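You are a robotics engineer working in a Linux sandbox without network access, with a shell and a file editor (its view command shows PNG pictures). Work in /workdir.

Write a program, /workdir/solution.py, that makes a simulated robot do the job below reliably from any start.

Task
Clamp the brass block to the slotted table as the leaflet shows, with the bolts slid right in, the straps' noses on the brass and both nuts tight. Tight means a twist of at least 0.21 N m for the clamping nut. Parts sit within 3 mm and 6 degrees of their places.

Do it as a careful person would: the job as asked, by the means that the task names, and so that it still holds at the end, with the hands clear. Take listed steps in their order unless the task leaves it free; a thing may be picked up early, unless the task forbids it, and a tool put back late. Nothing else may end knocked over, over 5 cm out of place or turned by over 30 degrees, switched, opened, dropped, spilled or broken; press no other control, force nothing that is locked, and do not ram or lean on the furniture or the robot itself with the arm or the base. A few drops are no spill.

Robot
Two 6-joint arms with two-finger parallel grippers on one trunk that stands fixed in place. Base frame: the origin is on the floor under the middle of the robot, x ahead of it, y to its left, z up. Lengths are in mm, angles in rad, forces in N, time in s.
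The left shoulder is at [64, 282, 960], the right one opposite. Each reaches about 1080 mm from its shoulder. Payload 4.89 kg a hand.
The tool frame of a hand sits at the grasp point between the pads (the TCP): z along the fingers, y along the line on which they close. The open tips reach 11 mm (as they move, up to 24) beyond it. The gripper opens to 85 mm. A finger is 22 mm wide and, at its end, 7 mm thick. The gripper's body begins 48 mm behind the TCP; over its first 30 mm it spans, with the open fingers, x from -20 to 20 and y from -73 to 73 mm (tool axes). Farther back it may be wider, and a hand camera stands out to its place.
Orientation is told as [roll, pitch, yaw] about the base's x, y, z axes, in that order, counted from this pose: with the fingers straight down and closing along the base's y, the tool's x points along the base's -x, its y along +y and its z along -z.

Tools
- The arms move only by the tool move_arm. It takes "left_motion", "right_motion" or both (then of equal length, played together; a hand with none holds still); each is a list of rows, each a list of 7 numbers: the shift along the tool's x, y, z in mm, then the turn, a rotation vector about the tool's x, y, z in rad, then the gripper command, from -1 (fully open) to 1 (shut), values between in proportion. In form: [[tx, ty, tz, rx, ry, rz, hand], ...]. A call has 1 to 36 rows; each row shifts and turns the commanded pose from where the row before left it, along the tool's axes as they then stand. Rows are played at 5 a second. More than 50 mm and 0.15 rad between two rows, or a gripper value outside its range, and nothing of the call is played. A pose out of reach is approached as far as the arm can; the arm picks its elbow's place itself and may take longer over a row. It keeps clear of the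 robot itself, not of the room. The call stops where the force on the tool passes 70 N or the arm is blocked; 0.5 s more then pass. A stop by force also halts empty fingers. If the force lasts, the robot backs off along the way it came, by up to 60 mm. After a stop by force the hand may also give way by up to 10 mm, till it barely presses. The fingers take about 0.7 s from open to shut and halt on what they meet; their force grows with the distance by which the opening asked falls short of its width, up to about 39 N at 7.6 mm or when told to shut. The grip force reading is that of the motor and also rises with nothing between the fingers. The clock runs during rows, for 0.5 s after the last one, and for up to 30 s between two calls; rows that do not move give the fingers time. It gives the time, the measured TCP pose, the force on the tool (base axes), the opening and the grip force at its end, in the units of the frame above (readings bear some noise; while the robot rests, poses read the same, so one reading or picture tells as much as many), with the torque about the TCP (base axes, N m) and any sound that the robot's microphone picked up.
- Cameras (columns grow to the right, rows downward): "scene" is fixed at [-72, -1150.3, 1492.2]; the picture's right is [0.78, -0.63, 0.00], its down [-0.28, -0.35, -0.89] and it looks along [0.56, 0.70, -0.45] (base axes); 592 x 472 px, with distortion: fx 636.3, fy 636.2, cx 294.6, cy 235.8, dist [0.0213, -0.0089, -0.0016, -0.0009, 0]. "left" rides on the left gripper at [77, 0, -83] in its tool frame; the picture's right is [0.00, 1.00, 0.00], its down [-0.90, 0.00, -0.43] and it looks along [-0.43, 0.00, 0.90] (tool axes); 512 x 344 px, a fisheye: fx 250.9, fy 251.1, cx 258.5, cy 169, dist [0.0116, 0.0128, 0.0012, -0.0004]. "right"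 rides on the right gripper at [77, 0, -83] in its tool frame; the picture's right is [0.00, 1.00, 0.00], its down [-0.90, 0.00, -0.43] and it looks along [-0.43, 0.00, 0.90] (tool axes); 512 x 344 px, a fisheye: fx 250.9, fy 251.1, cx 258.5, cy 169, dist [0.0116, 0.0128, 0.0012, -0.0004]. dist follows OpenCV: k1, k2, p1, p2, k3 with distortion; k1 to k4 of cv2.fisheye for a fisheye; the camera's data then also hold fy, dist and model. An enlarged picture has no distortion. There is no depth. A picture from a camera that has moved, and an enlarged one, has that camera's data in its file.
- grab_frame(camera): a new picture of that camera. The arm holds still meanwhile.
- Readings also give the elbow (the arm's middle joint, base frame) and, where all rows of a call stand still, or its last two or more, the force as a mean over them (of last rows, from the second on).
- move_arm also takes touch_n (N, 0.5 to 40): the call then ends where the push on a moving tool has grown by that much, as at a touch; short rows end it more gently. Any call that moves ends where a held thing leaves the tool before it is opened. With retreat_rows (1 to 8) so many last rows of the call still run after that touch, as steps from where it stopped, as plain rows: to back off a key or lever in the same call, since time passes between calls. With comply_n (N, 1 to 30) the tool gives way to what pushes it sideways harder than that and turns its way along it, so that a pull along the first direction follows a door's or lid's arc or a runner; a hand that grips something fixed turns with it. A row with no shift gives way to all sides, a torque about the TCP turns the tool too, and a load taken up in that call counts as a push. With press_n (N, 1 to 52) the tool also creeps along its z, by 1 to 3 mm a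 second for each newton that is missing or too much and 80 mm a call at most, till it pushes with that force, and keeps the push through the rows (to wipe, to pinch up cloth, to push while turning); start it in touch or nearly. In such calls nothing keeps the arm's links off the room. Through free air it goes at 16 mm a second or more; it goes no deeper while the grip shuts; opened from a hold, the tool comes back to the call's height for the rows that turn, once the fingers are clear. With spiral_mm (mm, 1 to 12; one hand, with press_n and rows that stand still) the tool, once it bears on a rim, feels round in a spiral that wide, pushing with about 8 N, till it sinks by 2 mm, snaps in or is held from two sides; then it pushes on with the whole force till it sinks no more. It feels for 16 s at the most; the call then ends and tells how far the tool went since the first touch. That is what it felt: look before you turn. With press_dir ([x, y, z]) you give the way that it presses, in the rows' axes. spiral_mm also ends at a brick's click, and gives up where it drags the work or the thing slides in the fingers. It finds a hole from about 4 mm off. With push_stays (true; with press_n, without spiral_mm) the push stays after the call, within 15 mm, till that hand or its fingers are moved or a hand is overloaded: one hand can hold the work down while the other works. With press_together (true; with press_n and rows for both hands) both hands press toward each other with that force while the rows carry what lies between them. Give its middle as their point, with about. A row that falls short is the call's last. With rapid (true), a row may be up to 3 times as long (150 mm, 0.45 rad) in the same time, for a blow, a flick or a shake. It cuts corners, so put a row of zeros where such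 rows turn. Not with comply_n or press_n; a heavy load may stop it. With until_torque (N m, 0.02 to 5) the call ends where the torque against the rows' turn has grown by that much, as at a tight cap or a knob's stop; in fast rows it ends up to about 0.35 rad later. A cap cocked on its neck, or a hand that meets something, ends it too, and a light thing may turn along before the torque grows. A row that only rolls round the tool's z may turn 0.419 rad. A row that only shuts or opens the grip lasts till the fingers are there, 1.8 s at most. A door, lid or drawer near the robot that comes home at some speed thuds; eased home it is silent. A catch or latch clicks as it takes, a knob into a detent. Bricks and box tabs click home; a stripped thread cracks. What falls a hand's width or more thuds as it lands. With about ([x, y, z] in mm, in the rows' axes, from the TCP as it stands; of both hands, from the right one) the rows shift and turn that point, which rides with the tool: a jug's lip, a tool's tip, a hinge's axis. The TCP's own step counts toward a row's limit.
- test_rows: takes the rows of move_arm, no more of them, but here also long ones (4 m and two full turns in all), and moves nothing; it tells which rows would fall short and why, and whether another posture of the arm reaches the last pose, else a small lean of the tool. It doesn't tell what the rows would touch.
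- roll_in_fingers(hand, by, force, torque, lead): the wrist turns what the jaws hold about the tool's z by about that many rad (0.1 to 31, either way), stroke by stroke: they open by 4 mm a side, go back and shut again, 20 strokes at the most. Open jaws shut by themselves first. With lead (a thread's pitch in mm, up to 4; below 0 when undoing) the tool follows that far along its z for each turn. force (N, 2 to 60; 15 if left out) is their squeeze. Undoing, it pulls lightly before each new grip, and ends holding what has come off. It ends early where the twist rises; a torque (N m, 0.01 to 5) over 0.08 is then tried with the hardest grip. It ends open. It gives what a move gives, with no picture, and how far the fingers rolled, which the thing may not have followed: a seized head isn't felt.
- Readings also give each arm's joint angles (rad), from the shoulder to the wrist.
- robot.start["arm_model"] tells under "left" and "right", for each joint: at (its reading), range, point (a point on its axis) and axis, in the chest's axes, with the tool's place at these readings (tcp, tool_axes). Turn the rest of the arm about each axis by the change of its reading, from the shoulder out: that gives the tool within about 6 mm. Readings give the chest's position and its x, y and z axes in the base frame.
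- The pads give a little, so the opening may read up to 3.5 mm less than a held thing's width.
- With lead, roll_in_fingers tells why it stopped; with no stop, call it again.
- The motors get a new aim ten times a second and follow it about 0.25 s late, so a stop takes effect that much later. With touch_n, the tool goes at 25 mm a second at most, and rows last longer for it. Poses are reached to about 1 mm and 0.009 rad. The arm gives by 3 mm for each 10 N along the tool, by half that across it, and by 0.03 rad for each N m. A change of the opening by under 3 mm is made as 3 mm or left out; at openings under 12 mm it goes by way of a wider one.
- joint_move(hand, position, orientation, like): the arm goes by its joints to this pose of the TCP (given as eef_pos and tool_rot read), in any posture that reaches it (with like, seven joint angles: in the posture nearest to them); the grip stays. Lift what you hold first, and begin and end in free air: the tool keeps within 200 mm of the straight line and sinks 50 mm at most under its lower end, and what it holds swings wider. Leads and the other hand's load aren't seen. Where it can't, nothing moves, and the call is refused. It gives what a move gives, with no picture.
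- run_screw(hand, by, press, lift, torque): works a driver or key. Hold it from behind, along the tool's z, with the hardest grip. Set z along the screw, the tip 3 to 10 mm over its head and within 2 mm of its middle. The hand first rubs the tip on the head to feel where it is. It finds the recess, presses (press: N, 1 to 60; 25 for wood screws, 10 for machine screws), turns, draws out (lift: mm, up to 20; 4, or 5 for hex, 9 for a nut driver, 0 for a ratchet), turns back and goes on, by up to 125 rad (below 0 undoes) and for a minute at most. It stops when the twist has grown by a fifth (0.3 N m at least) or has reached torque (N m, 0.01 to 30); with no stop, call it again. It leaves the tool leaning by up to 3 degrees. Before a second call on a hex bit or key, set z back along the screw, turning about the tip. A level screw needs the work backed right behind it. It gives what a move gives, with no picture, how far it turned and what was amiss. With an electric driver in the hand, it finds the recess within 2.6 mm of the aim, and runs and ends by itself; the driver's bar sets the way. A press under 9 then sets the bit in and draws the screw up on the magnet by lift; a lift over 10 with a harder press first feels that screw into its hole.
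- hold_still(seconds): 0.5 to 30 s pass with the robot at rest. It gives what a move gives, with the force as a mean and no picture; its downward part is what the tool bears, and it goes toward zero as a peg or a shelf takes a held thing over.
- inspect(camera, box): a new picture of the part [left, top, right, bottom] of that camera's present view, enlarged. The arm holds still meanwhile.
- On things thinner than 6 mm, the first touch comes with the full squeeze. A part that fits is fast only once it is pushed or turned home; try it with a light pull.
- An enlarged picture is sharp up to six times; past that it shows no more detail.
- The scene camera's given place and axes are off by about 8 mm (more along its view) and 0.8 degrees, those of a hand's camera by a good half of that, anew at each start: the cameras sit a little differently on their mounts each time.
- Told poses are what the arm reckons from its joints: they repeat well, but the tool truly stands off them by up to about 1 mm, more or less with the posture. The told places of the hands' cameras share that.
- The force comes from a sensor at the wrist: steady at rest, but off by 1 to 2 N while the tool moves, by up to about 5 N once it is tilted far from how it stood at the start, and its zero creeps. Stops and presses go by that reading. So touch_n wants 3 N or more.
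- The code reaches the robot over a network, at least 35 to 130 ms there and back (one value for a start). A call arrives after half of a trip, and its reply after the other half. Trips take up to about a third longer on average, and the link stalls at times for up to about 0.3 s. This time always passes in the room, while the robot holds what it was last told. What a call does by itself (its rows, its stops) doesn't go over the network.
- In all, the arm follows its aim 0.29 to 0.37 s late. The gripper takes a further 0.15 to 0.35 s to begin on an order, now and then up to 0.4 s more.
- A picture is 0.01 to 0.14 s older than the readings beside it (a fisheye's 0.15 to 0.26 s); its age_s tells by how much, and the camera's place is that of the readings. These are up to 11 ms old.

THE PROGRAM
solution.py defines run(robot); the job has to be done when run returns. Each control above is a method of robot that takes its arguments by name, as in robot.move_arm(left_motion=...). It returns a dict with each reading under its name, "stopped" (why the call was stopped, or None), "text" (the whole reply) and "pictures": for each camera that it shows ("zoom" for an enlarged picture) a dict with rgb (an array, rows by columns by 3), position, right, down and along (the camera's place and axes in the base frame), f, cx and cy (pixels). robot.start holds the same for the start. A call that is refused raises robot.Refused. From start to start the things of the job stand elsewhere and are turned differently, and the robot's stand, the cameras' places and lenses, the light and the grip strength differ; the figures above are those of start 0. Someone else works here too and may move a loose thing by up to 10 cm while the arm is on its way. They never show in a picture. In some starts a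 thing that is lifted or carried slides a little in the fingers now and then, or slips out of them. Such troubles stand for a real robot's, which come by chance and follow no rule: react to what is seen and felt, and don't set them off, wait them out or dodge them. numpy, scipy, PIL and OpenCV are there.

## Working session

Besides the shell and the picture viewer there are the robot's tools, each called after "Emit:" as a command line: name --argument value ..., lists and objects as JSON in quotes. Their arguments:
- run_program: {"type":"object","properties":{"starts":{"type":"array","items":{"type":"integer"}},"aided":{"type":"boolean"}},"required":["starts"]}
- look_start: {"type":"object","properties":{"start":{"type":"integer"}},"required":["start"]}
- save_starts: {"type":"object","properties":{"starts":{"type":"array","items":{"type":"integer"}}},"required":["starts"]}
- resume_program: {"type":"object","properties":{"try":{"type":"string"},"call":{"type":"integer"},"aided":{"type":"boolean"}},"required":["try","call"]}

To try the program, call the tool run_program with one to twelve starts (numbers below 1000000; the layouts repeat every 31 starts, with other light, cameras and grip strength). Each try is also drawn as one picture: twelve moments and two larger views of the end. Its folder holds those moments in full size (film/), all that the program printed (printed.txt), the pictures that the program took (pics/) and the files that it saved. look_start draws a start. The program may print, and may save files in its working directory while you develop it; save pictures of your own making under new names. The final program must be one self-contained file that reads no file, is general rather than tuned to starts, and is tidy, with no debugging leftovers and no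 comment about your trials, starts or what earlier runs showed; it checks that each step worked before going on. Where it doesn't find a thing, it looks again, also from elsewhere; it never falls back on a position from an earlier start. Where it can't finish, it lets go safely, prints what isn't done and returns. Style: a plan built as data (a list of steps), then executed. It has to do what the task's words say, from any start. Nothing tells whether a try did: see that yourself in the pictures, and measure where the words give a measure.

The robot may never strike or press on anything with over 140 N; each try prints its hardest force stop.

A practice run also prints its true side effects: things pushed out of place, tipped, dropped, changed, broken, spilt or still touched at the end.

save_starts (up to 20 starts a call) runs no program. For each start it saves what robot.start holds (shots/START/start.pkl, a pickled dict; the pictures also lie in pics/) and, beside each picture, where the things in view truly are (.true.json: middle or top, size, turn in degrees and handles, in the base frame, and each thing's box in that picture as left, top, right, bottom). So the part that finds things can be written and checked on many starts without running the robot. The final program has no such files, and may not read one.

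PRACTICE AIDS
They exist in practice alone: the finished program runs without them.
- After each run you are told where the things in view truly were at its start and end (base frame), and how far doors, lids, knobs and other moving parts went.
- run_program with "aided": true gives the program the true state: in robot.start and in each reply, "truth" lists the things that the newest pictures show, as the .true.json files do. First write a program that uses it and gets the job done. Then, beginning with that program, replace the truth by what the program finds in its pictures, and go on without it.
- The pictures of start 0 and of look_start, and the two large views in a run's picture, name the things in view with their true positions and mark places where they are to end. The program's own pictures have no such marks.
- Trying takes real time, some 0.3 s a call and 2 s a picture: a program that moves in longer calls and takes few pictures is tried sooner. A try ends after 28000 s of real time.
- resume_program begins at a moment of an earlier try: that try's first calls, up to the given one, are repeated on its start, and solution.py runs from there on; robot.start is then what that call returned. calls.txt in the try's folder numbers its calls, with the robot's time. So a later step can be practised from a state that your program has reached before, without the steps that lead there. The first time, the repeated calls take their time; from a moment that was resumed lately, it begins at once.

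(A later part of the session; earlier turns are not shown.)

```bash
cd /workdir; ./build.sh; awk 'length>120{print FILENAME": "FNR": "length}' src/[0-8]*.py; python3 -m pyflakes solution.py 2>&1 | head; python3 - <<'E'
import ast,re,collections
s=open('solution.py').read(); t=ast.parse(s)
names=[]
for n in ast.walk(t):
    if isinstance(n,(ast.FunctionDef,ast.ClassDef)): names.append(n.name)
for n in t.body:
    if isinstance(n,ast.Assign):
        for x in ast.walk(n.targets[0]):
            if isinstance(x,ast.Name): names.append(x.id)
for n in ast.walk(t):
    if isinstance(n,ast.Attribute) and isinstance(n.ctx,ast.Store): names.append(n.attr)
for n in sorted(set(names)):
    if len(re.findall(r'\b'+n+r'\b',s))<2: print('unused',n)
E
cat src/10_shapes.py src/20_vision.py
```

```text
2135 solution.py
python3.13: No module named pyflakes
unused run
# ------------------------------------------------------------------ the things of the job

TABLE_HEIGHT, SLOT_DEPTH, BOARD_HEIGHT = 26.0, 11.7, 9.0
NEST_FLOOR, PACK_HEIGHT, STRAP_HEIGHT = 10.7, 24.7, 9.9
BOLT_LENGTH, NUT_COLLAR, NUT_HEIGHT = 59.0, 4.0, 13.0
MARK_ALONG, MARK_ACROSS = 82.0, 21.0


def table_shape():
    """Origin in the middle of the top, x along the slot."""
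    end, side, pocket, mouth, slot, stop = 126.8, 49.9, 97.0, 12.9, 5.4, 39.1
    solids = [Solid(box((-end, end), (-side, side), (-TABLE_HEIGHT, -SLOT_DEPTH))),
              Solid(box((-stop, stop), (-side, side), (-TABLE_HEIGHT, 0)))]
    edges = []
    for s in (1, -1):
        pin = Solid(lathe([(3, 0), (3, 6.6), (1.6, 8)], 24 * s))
        solids += [pin, Solid(box((-end, end), (mouth * s, side * s), (-TABLE_HEIGHT, 0))),
                   Solid(box((-pocket, pocket), (slot * s, side * s), (-4, 0)))]
        rim = [(end, side), (end, mouth), (pocket, mouth), (pocket, slot), (stop, slot), (stop, -slot),
               (pocket, -slot), (pocket, -mouth), (end, -mouth), (end, -side), (-end, -side)]
        edges += edges_of(pin) + drawn([(x * s, y * s, 0) for x, y in rim], closed=False)
        edges.append(((end * s, -mouth, -SLOT_DEPTH), (end * s, mouth, -SLOT_DEPTH), Z, Z))
        for t in (1, -1):
            x, y = MARK_ALONG * s, MARK_ACROSS * t
            edges += drawn(oblong(x - 10, x + 10, y - 2.5, y + 2.5, 0))
    return Shape(solids, edges, 2.0)


def board_shape():
    """Origin in the middle of the top; two pairs of rails stand on it."""
    rails = [Solid(box((x - 11, x + 11), (y - 3.3, y + 3.3), (0, 5))) for x in (62, 128) for y in (50, 70)]
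    slab = Solid(box((-170, 170), (-92, 92), (-BOARD_HEIGHT, 0)))
    return Shape([slab] + rails, drawn(oblong(-170, 170, -92, 92, 0)) + edges_of(*rails), 3.0)


def leaflet_shape():
    """Origin at the sheet's lower corner nearest the table, x towards its back."""
    wedge = Solid(np.vstack([box((0, 193), (0, -420), (0,)), box((135, 141), (0, -420), (265,))]))
    return Shape([wedge], [edge for edge in edges_of(wedge) if min(edge[0][0], edge[1][0]) < 140], 5.0)


def sheet_shape():
    """What the leaflet hides: one sees into the end of its stand."""
    sheet = Solid(np.vstack([box((0, 8), (0, -420), (0,)), box((135, 143), (0, -420), (265,))]))
    return Shape([sheet, Solid(np.clip(leaflet_shape().corners, None, (999, -70, 999)))], [], 5.0)


def bolt_shape():
    """Origin under the head, which slides along x and is bevelled for that."""
    head = Solid(np.vstack([box((-8, 8), (-10.7, 10.7), (0, 7.5)), box((-11, 11), (-8.7, 8.7), (0, 5.95))]))
    shank = Solid(lathe([(3.95, 7.5), (3.95, BOLT_LENGTH - 1.5), (3, BOLT_LENGTH)]))
    return Shape([head, shank], edges_of(head, shank), 1.2)


def plate_shape():
    solids = [Solid(box((-38, 38), (-27, 27), (0, NEST_FLOOR)))]
    edges = edges_of(Solid(box((-38, 38), (-27, 27), (0, 14.7))))
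    edges += drawn(oblong(-32.55, 32.55, -22.55, 22.55, NEST_FLOOR))
    for s in (1, -1):
        solids += [Solid(box((32.55 * s, 38 * s), (-27, 27), (0, 14.2))),
                   Solid(box((-38, 38), (22.55 * s, 27 * s), (0, 14.2)))]
        edges += drawn(circle(3.33, NEST_FLOOR, 24 * s, 16)) + drawn(circle(3.33, 0, 24 * s, 16), -Z)
    return Shape(solids, edges, 1.6)


def brass_shape():
    block = Solid(box((-31.8, 31.8), (-21.8, 21.8), (-6.85, 6.85)))
    return Shape([block], edges_of(block), 1.6)


def heel_shape():
    """Origin under the body, from where the tenon, which runs along x, stands out."""
    body = Solid(box((-9.87, 9.87), (-14.85, 14.85), (0, 24.6)))
    tenon = Solid(np.vstack([box((-9.87, 9.87), (-4.9, 4.9), (-2.65, 1)), box((-9.87, 9.87), (-3.8, 3.8), (-3.75,))]))
    edges = [edge for edge in edges_of(tenon) if min(edge[0][2], edge[1][2]) < 0]
    edges += [((-9.87, y, 0), (9.87, y, 0), -Z, np.sign(y) * Y) for y in (-4.9, 4.9)]
    return Shape([body, tenon], edges_of(body) + edges, 1.1)


def strap_shape():
    """Origin under the hole, the nose towards x."""
    bar = Solid(np.vstack([box((-37.9, 14.2), (-11.9, 11.9), (0, 9.8)), box((28.9,), (-8, 8), (0, 3.9))]))
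    return Shape([bar], edges_of(bar) + drawn(circle(4.42, 9.8)) + drawn(circle(4.42, 0), -Z), 1.4)


def nut_shape():
    """Origin under the collar on which the knurled wheel stands."""
    wheel = Solid(lathe([(14.2, NUT_COLLAR), (14.75, NUT_COLLAR + 0.6), (14.75, NUT_HEIGHT - 0.6),
                         (14.2, NUT_HEIGHT)], sides=48))
    collar = Solid(lathe([(8, 0), (8, NUT_COLLAR)]))
    rings = drawn(circle(14.4, NUT_HEIGHT, sides=48)) + drawn(circle(4.42, NUT_HEIGHT))
    flank = edges_of(Solid(lathe([(14.7, NUT_COLLAR + 0.3), (14.7, NUT_HEIGHT - 0.3)], sides=48)))
    flank = [edge for edge in flank if min(edge[0][2], edge[1][2]) < NUT_HEIGHT - 1]
    return Shape([wheel, collar], rings + flank + edges_of(collar) + drawn(circle(4.42, 0), -Z), 1.4)


# name; shape; colour; how many; turns about z that look alike; the directions in it that can point up,
# the proper one first; how far it may lean on an edge; the point and the (axis, width) pairs to grip it
# by; and how far past that point the fingertips may go
Kind = namedtuple("Kind", "name shape colour count alike rests lean grip_point grips depths")


TABLE, BOARD, LEAFLET, SHEET = table_shape(), board_shape(), leaflet_shape(), sheet_shape()
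BOLT = Kind("slot bolt", bolt_shape(), "black", 2, 2,
            [Z] + [unit(v - 0.13 * Z) for v in (X, Y)], 0, (0, 0, 30),
            [(level(a), 7.9) for a in np.radians(np.arange(0, 180, 15))], (12, 6, 2, 0, -2))
PLATE = Kind("nest plate", plate_shape(), "blue", 1, 2,
             [Z, Y, -Z], 0.2, (0, 0, 7.3), [(Y, 54), (X, 76)], (4.5, 2.5, 0.5, -1.5))
BRASS = Kind("brass block", brass_shape(), "brass", 1, 2,
             [Z, Y], 0.2, (0, 0, 0), [(Y, 44), (X, 64)], (4, 1.5, 0, -1.5))
HEEL = Kind("heel block", heel_shape(), "red", 2, 2,
            [Z, X, Y, -Z], 0.35, (0, 0, 12.3), [(Y, 30), (X, 20)], (6, 3, 0, -3))
STRAP = Kind("strap clamp", strap_shape(), "black", 2, 1,
             [Z, X, Y, -Y, -Z], 0, (-7, 0, 4.9), [(Y, 24), (Z, 10)], (3, 1.5, 0))
NUT = Kind("clamping nut", nut_shape(), "steel", 2, 24,
           [Z, unit(Z + 0.45 * X), unit(Z + X), X, -Z], 0, (0, 0, 8.5), [(Y, 29)], (5.5, 3.5, 1.5, 0, -1.5))
KINDS = (PLATE, HEEL, BRASS, STRAP, NUT, BOLT)


def fingertip(gap):
    """How far the tips stand beyond the TCP at this opening."""
    return float(np.interp(gap, (0, 17, 30.5, 42.4, 51.3, 64.5, 85.3), (24.1, 24.2, 23.6, 22.4, 20.9, 17.8, 11)))


def hand_shape(gap):
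    """What the hand hides from its own camera."""
    tip, inner = fingertip(gap), gap / 2 - 0.3
    solids = [Solid(box((-20, 20), (-45, 45), (-120, -48)))]
    for s in (1, -1):
        solids += [Solid(box((-11.5, 11.5), (inner * s, (inner + 8.5) * s), (tip - 40, tip + 0.5))),
                   Solid(box((-8.5, 8.5), (inner * s, (inner + 15) * s), (tip - 40, tip - 5))),
                   Solid(np.vstack([box((-17, 17), (inner * s, (inner + 33) * s), (tip - 37, tip - 55)),
                                    box((-20, 20), (5 * s, 76 * s), (-90,))]))]
    return Shape(solids, [], 1.0)


# ------------------------------------------------------------------ fitting outlines to pictures

Fit = namedtuple("Fit", "T score weakest merit")
Matches = namedtuple("Matches", "points normals pixels weights")


class View:
    """An undistorted picture, its camera's pose and the bodies that may stand in the way."""

    def __init__(self, picture, T, screens=(), gains=1.0):
        self.rgb = np.asarray(picture["rgb"] * gains, np.float32)
        self.f = picture["f"]
        self.centre = np.array([picture["cx"], picture["cy"]])
        self.T = T
        self.screens = list(screens)
        self.cache, self.novel = {}, 1

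    @property
    def eye(self):
        return self.T[:3, 3]

    def project(self, points):
        local = (points - self.eye) @ self.T[:3, :3]
        return self.f * local[..., :2] / np.maximum(local[..., 2:], 1.0) + self.centre

    def rays(self, pixels):
        flat = (np.asarray(pixels, float) - self.centre) / self.f
        return np.concatenate([flat, np.ones_like(flat[..., :1])], -1) @ self.T[:3, :3].T

    def at_height(self, pixels, z):
        rays = self.rays(pixels)
        return self.eye + rays * (z - self.eye[2]) / rays[..., 2:]

    def scale(self, point):
        """Pixels to the mm at that point."""
        return self.f / max((point - self.eye) @ self.T[:3, 2], 1.0)

    def blurred(self, sigma):
        if sigma not in self.cache:
            self.cache[sigma] = cv2.GaussianBlur(self.rgb, (0, 0), sigma)
        return self.cache[sigma]

    def painted(self, rgb):
        """The same view with other pixels."""
        view = copy.copy(self)
        view.rgb, view.cache = np.asarray(rgb, np.float32), {}
        return view

    def apart_from(self, bodies):
        """The same view, whose edge maps leave out the edges of these bodies."""
        view = self.painted(self.rgb)
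        view.novel = np.ones(self.rgb.shape[:2], np.uint8)
        for shape, T in bodies:
            _, pixels, normals = self.outline(shape, T, [body for body in bodies if body[1] is not T])
            for middle, half in zip(pixels, self.scale(T[:3, 3]) * normals[:, ::-1] * (1, -1)):
                cv2.line(view.novel, np.rint(middle - half).astype(int), np.rint(middle + half).astype(int), 0, 6)
        return view

    def edge_maps(self, slack):
        """For each of twelve directions, how plain (0 to 255) an edge across it is, within slack pixels."""
        if ("edges", slack) not in self.cache:
            image = self.blurred(1.0)
            dy, dx = np.gradient(image, axis=(0, 1))
            xx, xy, yy = (dx * dx).sum(2), (dx * dy).sum(2), (dy * dy).sum(2)
            contrast = np.sqrt(xx + yy) * 1.3 / (1.6 + 0.02 * cv2.erode(image.mean(2), np.ones((5, 5))))
            ridge = self.novel * contrast > 0.8 * cv2.dilate(contrast, np.ones((3, 3)))
            plain, twice = ridge * contrast ** 2 / (contrast ** 2 + 2), np.arctan2(2 * xy, xx - yy)
            disc = cv2.getStructuringElement(cv2.MORPH_ELLIPSE, (2 * slack + 1,) * 2)
            maps = [cv2.dilate(plain * ramp(np.cos(twice - k * np.pi / 6), 0.6, 0.9), disc) for k in range(12)]
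            self.cache["edges", slack] = np.uint8([255 * cv2.GaussianBlur(m, (0, 0), 0.5 + slack / 2) for m in maps])
        return self.cache["edges", slack]

    def colours(self, pixels, sigma=1.0):
        grid = np.asarray(pixels, np.float32)
        flat = grid.reshape(-1, grid.shape[-2], 2)
        found = cv2.remap(self.blurred(sigma), flat, None, cv2.INTER_LINEAR, borderMode=cv2.BORDER_REPLICATE)
        return found.reshape(grid.shape[:-1] + (3,))

    def cover(self, bodies):
        """The pixels on which these bodies show."""
        mask = np.zeros(self.rgb.shape[:2], np.uint8)
        for shape, T in bodies:
            for solid in shape.solids:
                corners = np.clip(self.project(apply(T, solid.corners)), -30000, 30000)
                cv2.fillConvexPoly(mask, cv2.convexHull(np.rint(corners).astype(np.int32)), 1)
        return mask > 0

    def sees(self, points, screens=()):
        pixels = self.project(points)
        clear = ((pixels > 4) & (pixels < np.array(self.rgb.shape[1::-1]) - 5)).all(1)
        for shape, T in self.screens + list(screens):
            if clear.any():
                back = inv(T)
                clear[clear] = ~shape.hides(apply(back, points[clear]), apply(back, self.eye), 0.7)
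        return clear

    def outline(self, shape, T, screens=(), rough=False):
        """The shape's edge points that show here: their places, pixels and normals in the picture."""
        eye = apply(inv(T), self.eye)
        if rough:
            index = shape.roughly(tuple(np.rint(6 * unit(eye - shape.middle)).astype(int)))
        else:
            index = shape.showing(eye)
            index = index[self.sees(apply(T, shape.points[index]), screens)]
        points, tangents = apply(T, shape.points[index]), shape.tangents[index] @ T[:3, :3].T
        pixels = self.project(points)
        along = unit(self.project(points + 0.1 * tangents) - pixels)
        return points, pixels, np.c_[-along[:, 1], along[:, 0]]

    def contrast(self, pixels, normals, steps, sigma):
        """How sharply the colour changes across the edge, at steps along its normal; 1 is plain to see."""
        along = np.c_[normals[:, 1], -normals[:, 0]]
        line = pixels[:, None] + steps[None, :, None] * normals[:, None]
        profile = np.mean([self.colours(line + k * sigma * along[:, None], sigma) for k in (-2, 0, 2)], axis=0)
        slope = np.linalg.norm(np.gradient(profile, steps, axis=1), axis=2) * np.hypot(sigma, 0.8)
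        return slope / (1.6 + 0.02 * profile.mean(2).min(1, keepdims=True))

    def match(self, shape, T, reach, screens=()):
        """For each edge point the picture's likeliest edge within reach (mm) of it."""
        points, pixels, normals = self.outline(shape, T, screens)
        if len(points) < 4:
            return None
        span = max(reach * self.scale(points.mean(0)), 2.5)
        sigma = 1.0 if span < 9 else 2.0
        steps = np.linspace(-span, span, 2 * int(np.ceil(span / (0.7 * sigma))) + 1)
        contrast = self.contrast(pixels, normals, steps, sigma)
        before, here, after = contrast[:, :-2], contrast[:, 1:-1], contrast[:, 2:]
        merit = np.where((here >= before) & (here > after), here / (here + 2.5), 0)
        best = (merit * np.exp(-1.2 * (steps[1:-1] / span) ** 2)).argmax(1)
        each = np.arange(len(points)), best
        fine = 0.5 * (before - after)[each] / np.minimum((before - 2 * here + after)[each], -1e-6)
        shift = steps[best + 1] + np.clip(fine, -0.5, 0.5) * (steps[1] - steps[0])
        weights = np.where(merit[each] > 0, here[each] ** 2 / (here[each] ** 2 + 2.0), 0)
        return Matches(points, normals, pixels + shift[:, None] * normals, weights)

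    def misfit(self, points, found):
        """How far (mm) each point lies off its edge, and the direction in which moving it helps."""
        local = (points - self.eye) @ self.T[:3, :3]
        gradient = np.c_[found.normals, -(found.normals * local[:, :2]).sum(1) / local[:, 2]]
        size = np.linalg.norm(gradient, axis=1)
        miss = ((found.pixels - self.project(points)) * found.normals).sum(1) * local[:, 2] / self.f
        return miss / size, gradient / size[:, None] @ self.T[:3, :3].T


def judged(shape, T, views, screens=(), play=0.0):
    """How well the pictures confirm the shape's outline, with that much play for views that may be off.

    score is the share confirmed, weakest that of the worst side, and merit also counts the length.
    """
    good, bearings = np.zeros((2, 0))
    for view in views:
        found = view.match(shape, T, 1.2 + 2 * play, screens)
        if found:
            miss, _ = view.misfit(found.points, found)
            slack = 0.3 + play + 0.7 / view.scale(T[:3, 3])
            x, y, _ = (found.points - apply(T, shape.middle)).T
            good = np.r_[good, found.weights * np.exp(-(miss / slack) ** 2)]
            bearings = np.r_[bearings, np.arctan2(y, x)]
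    weakest = min((side.sum() + 1) / (len(side) + 2) for side in np.array_split(good[bearings.argsort()], 8))
    return Fit(T, good.sum() / (len(good) + 5), weakest, good.sum() - 0.35 * len(good))


def refine(shape, T, views, reaches=(3, 2, 1.2, 0.8), prior=None, screens=()):
    """Moves the shape till its edges lie on those of the pictures.

    prior is (pose, axes, spreads): where it is believed to be, and how surely along and about these axes.
    """
    believed, axes, spreads = prior or (T, np.eye(3), (20, 20, 20, 0.5, 0.5, 0.5))
    stiffness = np.kron(np.eye(2), axes.T) / np.array(spreads, float)[:, None]
    for reach in reaches:
        back = inv(T)
        matched = [(view, view.match(shape, T, reach, screens)) for view in views]
        matched = [(view, found, apply(back, found.points)) for view, found in matched if found]
        for width in (1.0, 0.5, 0.3):
            H = stiffness.T @ stiffness
            b = H @ offset(T, believed)
            for view, found, own in matched:
                points = apply(T, own)
                miss, gradient = view.misfit(points, found)
                J = np.c_[gradient, np.cross(points - T[:3, 3], gradient)]
                noise = 0.25 + 0.15 * reach + 0.5 / view.scale(T[:3, 3])
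                weights = found.weights / (1 + (miss / (width * reach)) ** 2) ** 2 / noise ** 2
                H, b = H + J.T @ (J * weights[:, None]), b + J.T @ (weights * miss)
            T = nudged(T, np.linalg.solve(H, b))
    return judged(shape, T, views, screens, max(reaches[-1] - 1, 0))


def lying_flat(T, spread=20.0):
    return T, np.eye(3), (spread, spread, spread, 1e-3, 1e-3, 0.3)


def standing(T, axes=np.eye(3)):
    """The belief that a body can only be a little off T, and only in the plane of the first two axes."""
    return T, axes, (3, 3, 0.02, 1e-4, 1e-4, 0.1)


def calibrate(shape, T, views, screens, doubt):
    """Corrects the views of one hand camera, which all show the shape at T's height give or take doubt;
    gives the correction and the fit."""
    stiffness = 1 / np.array([30, 30, doubt, 0.005, 0.005, 0.3, 6, 6, 8, 0.012, 0.012, 0.012]) ** 2
    correction = np.eye(4)
    poses = [refine(shape, T, [view], (12, 8, 5, 3), lying_flat(T), screens).T for view in views]
    for reach, widths in [(2, (20, 8, 3, 1)), (3, (2, 1))] + [(r, (r, r / 2, r / 3)) for r in (2, 1.4, 1, 0.8)]:
        matched = [(view, view.match(shape, P, reach, screens), inv(P)) for view, P in zip(views, poses)]
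        matched = [(view, found, apply(back, found.points)) for view, found, back in matched if found]
        for width in widths:
            H, b = np.diag(stiffness), stiffness * np.r_[np.zeros(6), offset(correction, np.eye(4))]
            for view, found, own in matched:
                points, axes = apply(T, own), view.T[:3, :3]
                miss, gradient = view.misfit(points, found)
                J = np.c_[gradient, np.cross(points - T[:3, 3], gradient),
                          -gradient @ axes, -np.cross(points - view.eye, gradient) @ axes]
                weights = found.weights / (1 + (miss / width) ** 2) ** 2
                H, b = H + J.T @ (J * weights[:, None]), b + J.T @ (weights * miss)
            step = np.linalg.solve(H, b)
            T, change = nudged(T, step[:6]), pose(spin(step[9:]), step[6:9])
            correction = correction @ change
            for view in views:
                view.T = view.T @ change
        poses = [T] * len(views)
    return correction, judged(shape, T, views, screens)
```

```bash
cd /workdir; cat src/25_finding.py
```

```text
# ------------------------------------------------------------------ finding things

AREA_CORNER, AREA_SIZE, CELL = np.array([500, -700]), (600, 1260), 2.0
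GRID = AREA_CORNER + CELL * np.indices((AREA_SIZE[0] // 2, AREA_SIZE[1] // 2)).transpose(1, 2, 0)
WOOD = np.array([172.0, 140.0, 88.0])


def ranked(pairs):
    """The (merit, thing) pairs, the best first."""
    return sorted(pairs, key=lambda pair: -pair[0])


def likeness(rgb, colour):
    """How much these pixels look like the named colour, from 0 to 1."""
    r, g, b = np.moveaxis(np.log(rgb + 4), -1, 0)
    warm, cold, light = r - g, b - g, rgb[..., 1]
    grey = ramp(np.abs(warm), 0.24, 0.14) * ramp(np.abs(cold + 0.03), 0.3, 0.2)
    tests = {
        "red": lambda: ramp(warm, 0.5, 0.8) * ramp(cold, -0.45, -0.3),
        "blue": lambda: ramp(cold, 0.25, 0.45) * ramp(warm, -0.25, -0.45),
        "black": lambda: np.maximum(ramp(np.abs(warm), 0.3, 0.18) * ramp(cold, -0.22, -0.12) * ramp(light, 105, 80),
                                    ramp(np.abs(warm - 0.1), 0.4, 0.25) * ramp(light, 42, 32)),
        "steel": lambda: grey * ramp(light, 45, 65),
        "paper": lambda: grey * ramp(light, 80, 105),
        "wood": lambda: (ramp(warm, 0.02, 0.08) * ramp(warm, 0.45, 0.35) * ramp(cold, -0.25, -0.33)
                         * ramp(light, 50, 70)),
        "yellow": lambda: ramp(cold, -0.45, -0.7) * ramp(np.abs(warm - 0.13), 0.3, 0.2) * ramp(light, 60, 90),
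        "brass": lambda: np.maximum(ramp(warm + cold, -0.3, -0.4) * ramp(np.abs(warm - 0.1), 0.2, 0.12)
                                    * ramp(light, 45, 65), ramp(light, 190, 215)),
        "mat": lambda: ramp(warm, -0.12, -0.25) * ramp(cold, 0.2, 0.1) * ramp(light, 125, 105),
    }
    return tests[colour]()


def overhead(views, fields, z, bodies=()):
    """The mean of the views' fields on GRID, as if all lay at the height or heights z, and where any tells of it."""
    points = np.dstack([GRID, np.broadcast_to(z, GRID.shape[:2])])
    total, count = np.zeros((2,) + GRID.shape[:2], np.float32)
    for view, field in zip(views, fields):
        clear = (~view.cover(view.screens + list(bodies))).astype(np.float32)
        pixels = np.clip(view.project(points), -5, 5000).astype(np.float32)
        total += cv2.remap(field.astype(np.float32) * clear, pixels, None, cv2.INTER_LINEAR)
        count += cv2.remap(clear, pixels, None, cv2.INTER_LINEAR)
    return total / np.maximum(count, 0.5), count > 0.5


def coloured(views, colour):
    return [likeness(view.blurred(1.0), colour) for view in views]


def find_table(views):
    """Tries each pair of yellow marks on steel as the pair at one end of the slot."""
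    fits = []
    for view in views:
        steel = cv2.blur(likeness(view.blurred(1.0), "steel"), (41, 41))
        _, _, stats, middles = cv2.connectedComponentsWithStats((coloured([view], "yellow")[0] > 0.5).astype(np.uint8))
        marks = [m for m, area in zip(middles, stats[:, 4]) if 25 < area < 900 and steel[int(m[1]), int(m[0])] > 0.5]
        for pair in itertools.permutations(marks, 2):
            a, b = view.at_height(pair, view.eye[2] - 1.0) - view.eye
            depth = 2 * MARK_ACROSS / np.linalg.norm(a - b)
            if 200 < depth < 600:
                R = spin(Z * (heading(a - b) - np.pi / 2))
                T = pose(R, view.eye + (a + b) / 2 * depth - MARK_ALONG * R[:, 0])
                fits.append(refine(TABLE, T, [view], (10, 6, 4, 2), lying_flat(T)))
    best = max(fits, key=lambda fit: fit.score, default=None)
    return best and refine(TABLE, best.T, views, (6, 4, 3), lying_flat(best.T))


def find_board(views, bench):
    """Slides the board's outline over a map of the wood."""
    wood, seen = overhead(views, coloured(views, "wood"), bench + BOARD_HEIGHT)
    field = np.where(seen, wood - 0.4, 0).astype(np.float32)
    cells = (np.indices((201, 201)).transpose(1, 2, 0) - 100) * CELL
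    places = []
    for yaw in np.radians(np.arange(0, 180, 3)):
        inside = (np.abs(cells @ spin(Z * yaw)[:2, :2]) < BOARD.corners.max(0)[:2]).all(-1)
        merit = cv2.filter2D(field, -1, inside.astype(np.float32), borderType=cv2.BORDER_CONSTANT)
        places.append((merit.max(), yaw, GRID.reshape(-1, 2)[merit.argmax()]))
    _, yaw, middle = max(places, key=lambda place: place[0])
    poses = [pose(spin(Z * a), np.r_[middle, bench + BOARD_HEIGHT]) for a in (yaw, yaw + np.pi)]
    return max((refine(BOARD, T, views, (12, 8, 5, 3), lying_flat(T)) for T in poses), key=lambda fit: fit.score)


def wood_gains(views, board):
    """What the camera's colours must be multiplied by to show the board as WOOD."""
    points = apply(board, box(np.linspace(-160, 160, 20), np.linspace(-80, 80, 10), (0,)))
    seen = np.vstack([view.colours(view.project(points)[None])[0][view.sees(points)] for view in views])
    gains = WOOD / np.median(seen, axis=0)
    return gains / gains[1] ** 0.5


def find_leaflet(views, bench, table):
    """Fits its outline to that of the paper, starting from the near corner of each large patch."""
    masks = [cv2.morphologyEx(paper * ~view.cover([(TABLE, table)]), cv2.MORPH_CLOSE, np.ones((7, 7)))
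             for view, paper in zip(views, coloured(views, "paper"))]
    plain = [view.painted(np.dstack([150 * mask] * 3)) for view, mask in zip(views, masks)]
    patches = cv2.morphologyEx((overhead(views, masks, bench + 3)[0] > 0.4).astype(np.uint8), cv2.MORPH_OPEN,
                               np.ones((9, 9)))
    count, labels, stats, _ = cv2.connectedComponentsWithStats(patches)
    fits = []
    for cells in (GRID[labels == k] for k in range(1, count) if stats[k, 4] * CELL ** 2 > 5000):
        for yaw in (-0.1, 0, 0.1):
            T = pose(spin(Z * yaw), np.r_[cells[(cells @ (-1, 0.3)).argmax()], bench])
            fits.append(refine(LEAFLET, T, plain, (20, 12, 6, 3), (T, np.eye(3), (30, 30, 0.1, 1e-3, 1e-3, 0.3))))
    return max(fits, key=lambda fit: fit.merit, default=None)


def spots(kind, views, terrain, bodies):
    """Places that have the kind's colour on a patch of its size and outside the bodies, the likeliest first."""
    heights = np.maximum(terrain.top[::2, ::2], terrain.bench + BOARD_HEIGHT) + 7
    field, _ = overhead(views, coloured(views, kind.colour), heights, bodies)
    size = kind.shape.solids[0].radius / CELL
    peak = cv2.GaussianBlur(field, (0, 0), 0.45 * size) - 0.8 * cv2.GaussianBlur(field, (0, 0), 1.1 * size)
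    tops = (peak == cv2.dilate(peak, np.ones((9, 9)))) & (peak > 0.12)
    return list(np.dstack([GRID, heights])[tops][np.argsort(-peak[tops])])


@functools.cache
def attitudes(name, leaning=False):
    """The ways in which a part of this kind may be turned as it lies flat, or as it leans on something."""
    kind = next(kind for kind in KINDS if kind.name == name)
    ups = kind.rests + [unit(Z + kind.lean * level(a)) for a in np.arange(4) * np.pi / 2 if kind.lean]
    if leaning:
        ups = [np.cos(tilt) * Z + np.sin(tilt) * level(a) for tilt in np.linspace(0, np.pi, 13)
               for a in np.linspace(0, 2 * np.pi / kind.alike, int(23 * np.sin(tilt) / kind.alike) + 1, False)]
    step = 12 if kind.shape.radius < 32 or leaning else 7.5
    return np.array([spin(Z * np.radians(yaw)) @ aligning(up, Z)
                     for up in ups for yaw in np.arange(0, 360 / (kind.alike if abs(up[2]) > 0.999 else 1), step)])


def colour_share(kind, T, views, screens=()):
    """How much of the part shows in its proper colour; allows for what upright steel mirrors."""
    body = kind.shape.solids[0]
    points = apply(T, body.middle + 0.75 * (body.corners - body.middle))
    points = np.vstack([points, (points + np.roll(points, len(points) // 3, 0)) / 2])
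    seen = [view.colours(view.project(points)[None])[0][view.sees(points, screens)] for view in views]
    mirroring = 0.3 * (kind.colour == "steel" and T[2, 2] < 0.8)
    return (likeness(np.vstack(seen), kind.colour).sum() + 1) / (sum(map(len, seen)) + 2) + mirroring


def facing(views, spot, screens):
    """The three views that show the spot best: from near by, and with what lies round it."""
    around = spot + np.vstack([circle(12, 0, sides=4), circle(28, 11, sides=8)])
    shares = [view.sees(around, screens).mean() for view in views]
    rated_views = [(share / np.linalg.norm(view.eye - spot), view) for share, view in zip(shares, views) if share > 0.3]
    return [view for _, view in ranked(rated_views)[:3]]


def support(shape, T, view, edges, moves):
    """How well the shape's outline lies on the edge maps, for each of these moves in the picture."""
    _, pixels, normals = view.outline(shape, T, rough=True)
    bins = np.rint(np.arctan2(normals[:, 1], normals[:, 0]) / np.pi * len(edges)).astype(int) % len(edges)
    at = np.clip(np.rint(pixels).astype(int) + moves[:, None], 0, np.array(edges.shape[:0:-1]) - 1)
    return (edges[bins, at[..., 1], at[..., 0]] / 255 - 0.3).sum(1)


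def scanner(shape, views, spot, shifts):
    """Gives a function that finds the best of these shifts for a pose near the spot, and its merit."""
    maps = [view.edge_maps(round(1.2 * view.scale(spot))) for view in views]
    moves = [np.rint(view.project(spot + shifts) - view.project(spot)).astype(int) for view in views]

    def scan(T):
        merit = sum(support(shape, T, *each) for each in zip(views, maps, moves))
        return merit.max(), shifted(T, shifts[merit.argmax()])

    return scan


def lying_guesses(kind, views, spot, terrain):
    """(merit, pose) for each way in which the part may lie near the spot, the best first."""
    shape, middle = kind.shape, kind.shape.solids[0].middle
    scan = scanner(shape, views, spot, lattice(10, 10, 2))
    sight = np.mean([(view.eye - spot) / (view.eye - spot)[2] for view in views], axis=0)
    heights = spot[2] - terrain.above(spot + box((-10, 10), (-10, 10), (0,)), terrain.top)
    grounds = [heights.min(), heights.max()] if np.ptp(heights) > 5.5 else [heights.mean()]
    rises = [(R, ground + ((middle - shape.corners) @ R[2]).max() - spot[2])
             for R, ground in itertools.product(attitudes(kind.name), grounds)]
    return ranked(scan(pose(R, spot + sight * rise - R @ middle)) for R, rise in rises)


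def leaning_guesses(kind, views, spot):
    """The same for any attitude and height: the steepest view tells the attitude, the others the height."""
    shape, view = kind.shape, max(views, key=lambda view: unit(view.eye - spot)[2])
    across = scanner(shape, [view], spot, lattice(14, 14, 2))
    along = scanner(shape, views, spot, np.outer(np.arange(-24, 25, 1.5), unit(view.eye - spot)))
    first = ranked(across(pose(R, spot - R @ shape.solids[0].middle)) for R in attitudes(kind.name, True))
    return ranked(along(T) for _, T in first[:300])


def distinct(kind, guesses, count):
    """The first few poses that differ."""
    poses = []
    for _, T in guesses:
        if len(poses) < count and all(turn_between(kind, T, other) > 0.3 or abs(T[2, 3] - other[2, 3]) > 5
                                      for other in poses):
            poses.append(T)
    return poses


def plausible(shape, T, views, screens):
    """Below 1 for a pose that is sunk into another body, or hardly shows."""
    points = apply(T, shape.points[::3])
    sunk = np.any([other.outside(apply(inv(P), points)) < -2 for other, P in screens], axis=0).mean()
    return ramp(sunk, 0.25, 0.05) * ramp(sum(view.sees(points, screens).mean() for view in views), 0.4, 1.2)


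def recognise(kind, views, spot, terrain, screens, hints=()):
    """The pose near the spot that explains the pictures best, of all in which such a part may lie."""
    shape, views = kind.shape, facing(views, spot, screens)
    if not views:
        return None
    vivid = [(view, coloured([view], "red")[0] - 0.5) for view in views if kind.colour == "red"]

    def fitted(T):
        fit = refine(shape, T, views, (3, 2.2, 1.5, 1), (T, np.eye(3), (20, 20, 5, 0.15, 0.15, 0.3)), screens)
        merit = fit.merit - 0.05 * abs(fit.merit) * (fit.T[2, 2] < -0.5)
        for view, field in vivid:
            merit += 0.7 * field[view.cover([(shape, fit.T)])].sum() / view.scale(spot) ** 2
        belief = plausible(shape, fit.T, views, screens)
        return Fit(fit.T, fit.score * belief * ramp(fit.weakest, -0.3, 0.4), fit.weakest, merit - 40 * (1 - belief))

    poses = distinct(kind, lying_guesses(kind, views, spot, terrain), 8) + list(hints)
    best = max(map(fitted, poses), key=lambda fit: fit.merit)
    middle = pose(p=shape.solids[0].middle)
    axes = () if kind in (BOLT, BRASS) else (X,) if kind.alike > 1 else (X, Y, Z)
    flipped = [fitted(best.T @ middle @ pose(spin(axis * np.pi)) @ inv(middle)) for axis in axes]
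    return max([best] + flipped, key=lambda fit: fit.merit)


def comb(kind, views, places, terrain, bodies):
    """Of the spots near these places, those with edges most like the part's that the bodies do not explain."""
    novel, found = [view.apart_from(bodies) for view in views], []
    for place in places:
        showing = facing(novel, place, bodies)
        if showing:
            merit, T = lying_guesses(kind, showing, place, terrain)[0]
            found.append((merit / len(showing), apply(T, kind.shape.solids[0].middle)))
    best = []
    for _, spot in ranked(found):
        if all(np.linalg.norm((spot - other)[:2]) > 8 for other in best):
            best.append(spot)
    return best[:10]


def alike_poses(kind, T):
    """All the poses in which the part looks as it does at T."""
    return [T @ pose(spin(Z * 2 * np.pi * k / kind.alike)) for k in range(kind.alike)]


def turn_between(kind, A, B):
    turn = A[:3, :3].T @ B[:3, :3]
    yaws = 2 * np.pi * np.arange(kind.alike) / kind.alike
    traces = turn[2, 2] + np.cos(yaws) * (turn[0, 0] + turn[1, 1]) + np.sin(yaws) * (turn[1, 0] - turn[0, 1])
    return float(np.arccos(np.clip((traces.max() - 1) / 2, -1, 1)))
```

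```bash
cd /workdir; cat src/40_scene.py
```

```text
# ------------------------------------------------------------------ what stands where

CLUTTER_HEIGHT, STRAY = 12.0, 170.0
FAINT, SURE, PLAIN = 0.22, 0.45, 0.58
# (distance, tilt, turn from the arm's own bearing) of the camera
CALIBRATING = ((300, 0.5, -1.4), (290, 0.8, -0.3), (280, 0.12, 0), (200, 0.5, 0.4), (300, 0.5, 1.4))
STUDYING = ((185, 0.52, -0.8), (185, 0.52, 0.8), (200, 0.15, 0), (200, 0.85, 0))
OVERSEEING = ((240, 0.4, -1.2), (240, 0.4, 0), (240, 0.4, 1.2))
SEARCHING = (((340, 0.5, -0.4), (340, 0.5, 0.4)), ((280, 0.2, 0), (280, 0.6, -1.2), (280, 0.6, 1.2)))


class Part:
    """A part of the job. T is None while its pose isn't known, traces are the poses that it had last,
    and seat names the step that it serves."""

    def __init__(self, kind):
        self.kind, self.T, self.traces, self.seat = kind, None, [], None

    @property
    def middle(self):
        return apply(self.T, self.kind.shape.middle)


class Scene:
    """What stands where on the bench, as the hand cameras tell it."""

    def __init__(self, robot):
        self.arms = Arm(robot, "right"), Arm(robot, "left")
        self.table = self.board = self.leaflet = None
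        self.bench = min(arm.tool[2, 3] for arm in self.arms) - 250
        self.parts = [Part(kind) for kind in KINDS for _ in range(kind.count)]
        self.clutter = np.zeros(AREA_SIZE, np.float32)
        self.bare = np.zeros(GRID.shape[:2], bool)
        self.refuted = {kind.name: [] for kind in KINDS}
        self.sidestep = 0.0

    def screens(self, *but):
        """The bodies that can hide something."""
        bodies = [(TABLE, self.table), (SHEET, self.leaflet)]
        bodies += [(part.kind.shape, part.T) for part in self.parts if part not in but]
        return [(shape, T) for shape, T in bodies if T is not None]

    def supports(self, *but):
        """The bodies on which a part can lie."""
        bodies = self.screens(*but) + [(BOARD, self.board)]
        return [(shape, T) for shape, T in bodies if shape is not SHEET and T is not None]

    def ground(self, *but):
        return Terrain(self.bench, self.supports(*but))

    def terrain(self, *but, least=0.0, clutter=True):
        """All that the hand has to keep clear of."""
        bodies = self.supports(*but) + [(LEAFLET, self.leaflet)]
        return Terrain(self.bench, bodies, np.maximum(self.clutter * clutter, least))

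    def move_table(self, T):
        """Takes T as the table's pose, with all that is seated on it."""
        for part in self.parts:
            if part.seat:
                part.T = T @ inv(self.table) @ part.T
        self.table = T

    def travel(self, arm, end, held=None, load=None):
        """Takes the hand to end, over all that stands there or might have been put there."""
        for other in self.arms:
            if other is not arm and other.distance(other.home) > 5:
                self.park(other)
        if load is not None and self.under_leaflet(arm, load):
            self.lift_out(arm, load)
        loose = [part for part in self.parts if part is not held and part.seat is None]
        tallest = max([BOLT_LENGTH if part.kind is BOLT else 30.0 for part in loose], default=0.0)
        path = arm.route(self.terrain(held, least=BOARD_HEIGHT + tallest), end, load)
        stopped = arm.follow(path, still=2)
        if stopped:
            raise Trouble(f"the {arm.side} arm was stopped on its way ({stopped})")

    def under_leaflet(self, arm, load):
        """How far the load has to be drawn from the leaflet to be well clear of its edge."""
        return max(16 - apply(inv(self.leaflet) @ arm.aim, load)[:, 1].min(), 0)

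    def lift_out(self, arm, load):
        """Lifts the load over all the parts, and draws it out from under the leaflet."""
        raised = arm.nearest(shifted(arm.aim, max(self.bench + 120 - arm.aim[2, 3], 0) * Z))
        arm.follow([raised, shifted(raised, self.under_leaflet(arm, load) * self.leaflet[:3, 1])], step=8)

    def park(self, arm):
        arm.follow(arm.route(self.terrain(least=80.0), arm.home))

    def arm_for(self, point):
        """The right arm, which works at the table, unless the point is much nearer to the left one."""
        right, left = (np.linalg.norm((point - arm.base)[:2]) for arm in self.arms)
        return self.arms[int(right > 930 and left < right)]

    def look(self, arm, point, radius, stances):
        """Pictures of the point, from as near to each stance as the arm can get."""
        terrain, views = self.terrain(), []
        arm.opening = OPEN
        for stance in stances:
            changes = box((-20, 0, 30, 70, 130), (-0.2, 0, 0.15, 0.3, 0.5), np.arange(-6, 7) * 0.25)
            changes = changes[np.argsort(np.linalg.norm(changes / (110, 0.45, 1), axis=1))]
            tools = np.array([arm.viewpoint(point, distance, tilt, turn + self.sidestep + heading(point - arm.base))
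                              for distance, tilt, turn in stance + changes])
            clear = np.minimum(arm.body_room(terrain, tools, OPEN),
                               terrain.room(tools, finger_points(OPEN, OPEN), terrain.far) - 12) > 0
            for tool in tools[clear & arm.reaches(tools, 20)]:
                eye = (tool @ arm.mount)[:3, 3]
                around = apply(inv(self.leaflet), point + circle(20, 0, sides=6))
                if not SHEET.hides(around, apply(inv(self.leaflet), eye), 2.0).any():
                    self.travel(arm, tool)
                    views.append(arm.picture(point, radius))
                    break
        return views

    def sweep(self, arm, ahead, sides):
        """Pictures from high up, where the hand is clear of all on the bench."""
        views = []
        for side in sides:
            tool = pose(spin(-0.12 * Y) @ arm.home[:3, :3], (ahead, side, arm.home[2, 3] + 30))
            for other in self.arms:
                if other is not arm:
                    other.follow(other.between(other.aim, other.home))
            arm.follow(arm.between(arm.aim, tool), still=2)
            views.append(arm.picture(apply(tool @ arm.mount, (0, -50, 400)), 240))
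        return views

    def search(self, name, arm, sides, finder):
        """Sweeps, from further places too, till the finder is sure; gives the pose and the views."""
        views = []
        for ahead, aside in ((700, 0), (620, -80), (740, 80)):
            views += self.sweep(arm, ahead, np.add(sides, aside))
            fit = finder(views)
            if fit and fit.score > SURE:
                return fit.T, views
        raise Trouble(f"the {name} is not to be seen")

    def settle_camera(self, arm, shape, T, radius, earlier, height):
        """Finds how the camera truly sits on the hand, from all round a known body; gives that body's pose.
        height tells how high it is, given about where it is."""
        views = self.look(arm, T[:3, 3], radius, CALIBRATING) + earlier
        rough, fit = calibrate(shape, T, views, [(LEAFLET, self.leaflet)], 30.0)
        if fit.score < SURE:
            raise Trouble(f"the {arm.side} camera's pictures do not agree")
        T = aligned(fit.T, Z, Z)
        fine, fit = calibrate(shape, shifted(T, (height(T) - T[2, 3]) * Z), views, [(LEAFLET, self.leaflet)], 1e-3)
        arm.mount = arm.mount @ rough @ fine
        return aligned(fit.T, Z, Z), views

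    def feel_table(self, T):
        """The height of the table's top as the fingertips feel it, on the side towards the robot."""
        arm = self.arms[0]
        arm.opening = 17.0
        spot = min(apply(T, [(0, -30, 0), (0, 30, 0)]), key=lambda spot: np.linalg.norm(spot - arm.base))
        tool = arm.nearest(pose(arm.home[:3, :3], spot + fingertip(arm.opening) * Z))
        self.travel(arm, arm.nearest(shifted(tool, HOVER * Z)))
        arm.follow([shifted(tool, 10 * Z), shifted(tool, -6 * Z)], step=2, touch_n=TOUCH)
        felt = arm.tool[2, 3] - fingertip(arm.gap)
        arm.withdraw()
        return felt if abs(felt - T[2, 3]) < 4.5 else T[2, 3]

    def survey(self):
        """Finds the table, the leaflet, the board and the parts."""
        right, left = self.arms
        self.table, views = self.search("slotted table", right, (-60, -220, -380), find_table)
        self.bench = self.table[2, 3] - TABLE_HEIGHT
        self.leaflet, more = self.search("leaflet", right, (self.table[1, 3] - 200,),
                                         lambda more: find_leaflet(views + more, self.bench, self.table))
        self.table, near = self.settle_camera(right, TABLE, self.table, 170, views + more, self.feel_table)
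        self.bench = self.table[2, 3] - TABLE_HEIGHT
        self.leaflet = (find_leaflet(views + more, self.bench, self.table) or Fit(self.leaflet, 0, 0, 0)).T
        self.park(right)
        self.board, views = self.search("board", left, (300, 160, 20), lambda views: find_board(views, self.bench))
        self.board, far = self.settle_camera(left, BOARD, self.board, 230, views, lambda _: self.bench + BOARD_HEIGHT)
        near += self.look(right, apply(self.board, (0, 0, 0)) * 0.6 + self.table[:3, 3] * 0.4, 230, [(380, 0.55, 0)])
        for arm, views in ((right, near), (left, far)):
            arm.gains = wood_gains(views, self.board)
            views[:] = [view.painted(view.rgb * arm.gains) for view in views]
        self.find_parts(near + far)
        self.map_bench(near + far)

    def find_parts(self, views):
        """Takes the parts whose pose isn't known to be where the views plainly show such parts."""
        for kind in KINDS:
            for fit in self.sightings(kind, views) if self.lost(kind) else ():
                plain = fit.score > 0.5 and self.astray(fit.T[:3, 3]) < STRAY
                if plain and self.lost(kind) and self.new(kind, fit.T):
                    self.lost(kind)[0].T = fit.T

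    def sightings(self, kind, views, area=None):
        """What looks like such a part, the likeliest first: found by its colour, or by edges all over the area."""
        terrain, screens = self.ground(), self.screens()
        if area is None:
            alike = [(part.kind.shape, part.T) for part in self.parts
                     if part.T is not None and part.kind.colour == kind.colour]
            fixed = [(SHEET, self.leaflet)] + [(TABLE, self.table)] * (kind is NUT)
            places = spots(kind, views, terrain, alike + fixed)
            places.sort(key=lambda spot: np.searchsorted((70, STRAY), self.astray(spot)))
        else:
            places = comb(kind, views, area + np.outer(10 - terrain.above(area, terrain.top), Z), terrain, screens)
        fits = []
        for spot in places[:14]:
            fit = recognise(kind, views, spot, terrain, screens)
            if fit:
                share = colour_share(kind, fit.T, facing(views, spot, screens), screens)
                telling = share > 0.7 and self.astray(spot) < 5 and kind in (PLATE, HEEL, BRASS)
                fits.append(fit._replace(score=max(fit.score * ramp(share, 0.15, 0.55), telling * 1.1 * FAINT)))
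        return sorted(fits, key=lambda fit: self.astray(fit.T[:3, 3]) / 700 - fit.score)

    def new(self, kind, T):
        """Whether the sighting is neither a known part nor something that has been taken for one in vain."""
        middle = apply(T, kind.shape.middle)
        known = [part for part in self.parts if part.T is not None]
        taken = any(part.kind.shape.outside(apply(inv(part.T), middle)) < 2 for part in known)
        return not taken and sum(np.linalg.norm(place - middle) < 12 for place in self.refuted[kind.name]) < 2

    def shows(self, part, T, views):
        """Whether the views show the part at T; None if they do not show that place."""
        shape, screens = part.kind.shape, self.screens(part)
        showing = facing(views, apply(T, shape.middle), screens)
        if len(showing) < 2:
            return None
        fit = refine(shape, T, showing, (3, 2, 1.5), standing(T), screens)
        return bool(fit.score > 0.4 and np.linalg.norm(offset(T, fit.T)[:3]) < 4)

    def update(self, views):
        """Forgets the poses of the loose parts that have moved, and finds the lost ones that plainly show."""
        for part in self.parts:
            if part.T is None:
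                part.T = next((T for T in part.traces if self.shows(part, T, views) and self.new(part.kind, T)), None)
            elif part.seat is None and self.shows(part, part.T, views) is False:
                part.traces, part.T = [part.T], None
        self.find_parts(views)

    def astray(self, point):
        """How far the point is from the board and the table."""
        point = np.r_[point[:2], self.bench + 5]
        return max(0, min(BOARD.outside(apply(inv(self.board), point)), TABLE.outside(apply(inv(self.table), point))))

    def on_table(self, part):
        x, y, _ = np.abs(apply(inv(self.table) @ part.T, part.kind.shape.corners)).T
        return ((x < TABLE.corners[:, 0].max() - 3) & (y < TABLE.corners[:, 1].max() - 3)).any()

    def map_bench(self, views):
        """Notes where the bench is bare, and where other things lie on it."""
        mat, seen = overhead(views, coloured(views, "mat"), self.bench + 2, self.supports() + [(LEAFLET, self.leaflet)])
        other = cv2.morphologyEx((seen & (mat < 0.35)).astype(np.uint8), cv2.MORPH_OPEN, np.ones((3, 3)))
        on_board = BOARD.solids[0].outside(apply(inv(self.board), np.dstack([GRID, mat * 0 + self.bench + 4]))) < 3
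        self.clutter = CLUTTER_HEIGHT * np.kron(other & ~on_board, np.ones((2, 2), np.float32))
        self.bare = on_board | (seen & (other == 0))

    def free_places(self, terrain, kind):
        """Bare, flat places within the reach of both arms where a part of this kind has room."""
        top, square = terrain.top[::2, ::2], np.ones((3, 3))
        flat = (cv2.dilate(top, square) - cv2.erode(top, square) < 0.5) & (top < self.bench + BOARD_HEIGHT + 0.5)
        room = CELL * cv2.distanceTransform((flat & self.bare).astype(np.uint8), cv2.DIST_L2, 5)
        far = np.max([np.linalg.norm(GRID - arm.base[:2], axis=2) for arm in self.arms], axis=0)
        merit = np.minimum(room, kind.shape.radius + 30) - 0.2 * np.maximum(far, 800)
        merit[room < kind.shape.solids[0].radius + 5] = -np.inf
        for _ in range(3):
            cell = np.unravel_index(merit.argmax(), merit.shape)
            if np.isfinite(merit[cell]):
                yield np.r_[GRID[cell], top[cell]]
            merit[np.linalg.norm(GRID - GRID[cell], axis=2) < 45] = -np.inf

    def avoid(self, place):
        self.bare &= np.linalg.norm(GRID - place[:2], axis=2) > 30

    def loose(self):
        return [part for part in self.parts if part.seat is None and part.T is not None]

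    def lost(self, kind):
        return [part for part in self.parts if part.kind is kind and part.T is None]

    def find_again(self, kind):
        """Searches ever more widely, till all parts of this kind are found; says whether they were."""
        missing = self.lost(kind)
        for views, area in self.searches([part.traces[-1][:3, 3] for part in missing if part.traces]):
            self.update(views)
            for part in missing:
                if part.T is not None:
                    self.study(part)
            for within in [None] + [area] * (area is not None):
                if self.lost(kind):
                    self.follow_up(kind, self.sightings(kind, views, within))
            if not self.lost(kind):
                return True
        self.sidestep = 0.6 - self.sidestep
        return False

    def follow_up(self, kind, sightings):
        """Takes a close look at the best of the doubtful sightings."""
        doubtful = (fit for fit in sightings if fit.score > FAINT and self.new(kind, fit.T))
        for fit in itertools.islice(doubtful, 3):
            for part in self.lost(kind)[:1]:
                part.T = fit.T
                self.study(part)

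    def searches(self, places):
        """Gives the views of one search after the other, each with the area to comb in them."""
        for place in places:
            point = np.r_[place[:2], self.bench + 20]
            yield self.look(self.arm_for(point), point, 135, OVERSEEING), point + lattice(70, 70)
        yield self.look_around(SEARCHING[0]), None
        yield self.look_along(self.table, (-65, 65)), apply(self.table, lattice(140, 60))
        yield self.look_along(self.board, (-115, 0, 115)), apply(self.board, lattice(180, 100))
        yield self.look_around(SEARCHING[1]), None

    def look_along(self, T, offsets):
        points = [apply(T, (x, 0, 15)) for x in offsets]
        return [view for point in sorted(points, key=lambda point: -point[1])
                for view in self.look(self.arm_for(point), point, 105 if T is self.table else 135, OVERSEEING)]

    def look_around(self, stances):
        """Views of the whole work place, by which all that is known of it is brought up to date."""
        middles = [apply(self.board, (x, 0, 0)) for x in (-110, 110)] + [self.table[:3, 3]]
        views = [view for middle in sorted(middles, key=lambda point: -point[1])
                 for view in self.look(self.arm_for(middle), middle, 260, stances)]
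        self.move_table(self.located(TABLE, self.table, views, self.screens()[1:], find_table))
        self.board = self.located(BOARD, self.board, views, self.screens()[:2],
                                  lambda views: find_board(views, self.bench))
        self.update(views)
        self.map_bench(views)
        return views

    def located(self, shape, T, views, screens, finder):
        """The pose of the table or the board, which is searched for if it no longer shows at T."""
        if refine(shape, T, views, (2, 1), (T, np.eye(3), (0.3, 0.3, 0.3, 1e-3, 1e-3, 2e-3)), screens).score > SURE:
            return T
        fit = finder(views)
        if not fit or fit.score < SURE:
            return T
        found = shifted(aligned(fit.T, Z, Z), (T[2, 3] - fit.T[2, 3]) * Z)
        return found @ pose(spin(Z * np.pi * (found[:3, 0] @ T[:3, 0] < 0)))

    def resting(self, part, T, views):
        """The pose made exact by what the part lies on: level where it nearly is, and down on the ground."""
        shape, spreads = part.kind.shape, np.array([5, 5, 5, 0.1, 0.1, 0.1])
        for own in np.vstack([np.eye(3), -np.eye(3)]):
            if angle(T[:3, :3] @ own, Z) < 0.045:
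                T, spreads[3:5] = aligned(T, own, Z), 1e-4
        terrain = self.ground(part)
        gap = terrain.above(apply(T, shape.points), cv2.erode(terrain.top, np.ones((3, 3)))).min()
        if abs(gap) < 2.5:
            T, spreads[2] = shifted(T, -gap * Z), 0.02
        return refine(shape, T, views, (1, 0.7), (T, np.eye(3), spreads), self.screens(part)).T

    def study(self, part):
        """Measures a loose part from near by; says whether it is there."""
        kind, spot = part.kind, apply(part.T, part.kind.shape.solids[0].middle)
        arm, terrain, screens = self.arm_for(spot), self.ground(part), self.screens(part)
        views = self.look(arm, part.middle, kind.shape.radius + 22, STUDYING[:2])
        fit = recognise(kind, views, spot, terrain, screens, [part.T])
        if not fit or fit.score < PLAIN or fit.T[2, 2] < 0.97:
            views += self.look(arm, part.middle, kind.shape.radius + 22, STUDYING[2:])
            fit = recognise(kind, views, spot, terrain, screens, [part.T] + [fit.T for fit in [fit] if fit])
        if fit and fit.score < PLAIN:
            leaning = distinct(kind, leaning_guesses(kind, facing(views, spot, screens), spot), 12)
            fit = recognise(kind, views, spot, terrain, screens, [fit.T] + leaning)
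        if fit and fit.score > SURE and colour_share(kind, fit.T, views, screens) > 0.3:
            part.T = self.resting(part, refine(kind.shape, fit.T, views, (1, 0.7), screens=screens).T, views)
            part.traces = [part.T]
        else:
            self.refuted[kind.name].append(part.middle)
            part.traces, part.T = part.traces or [part.T], None
        return part.T is not None
```

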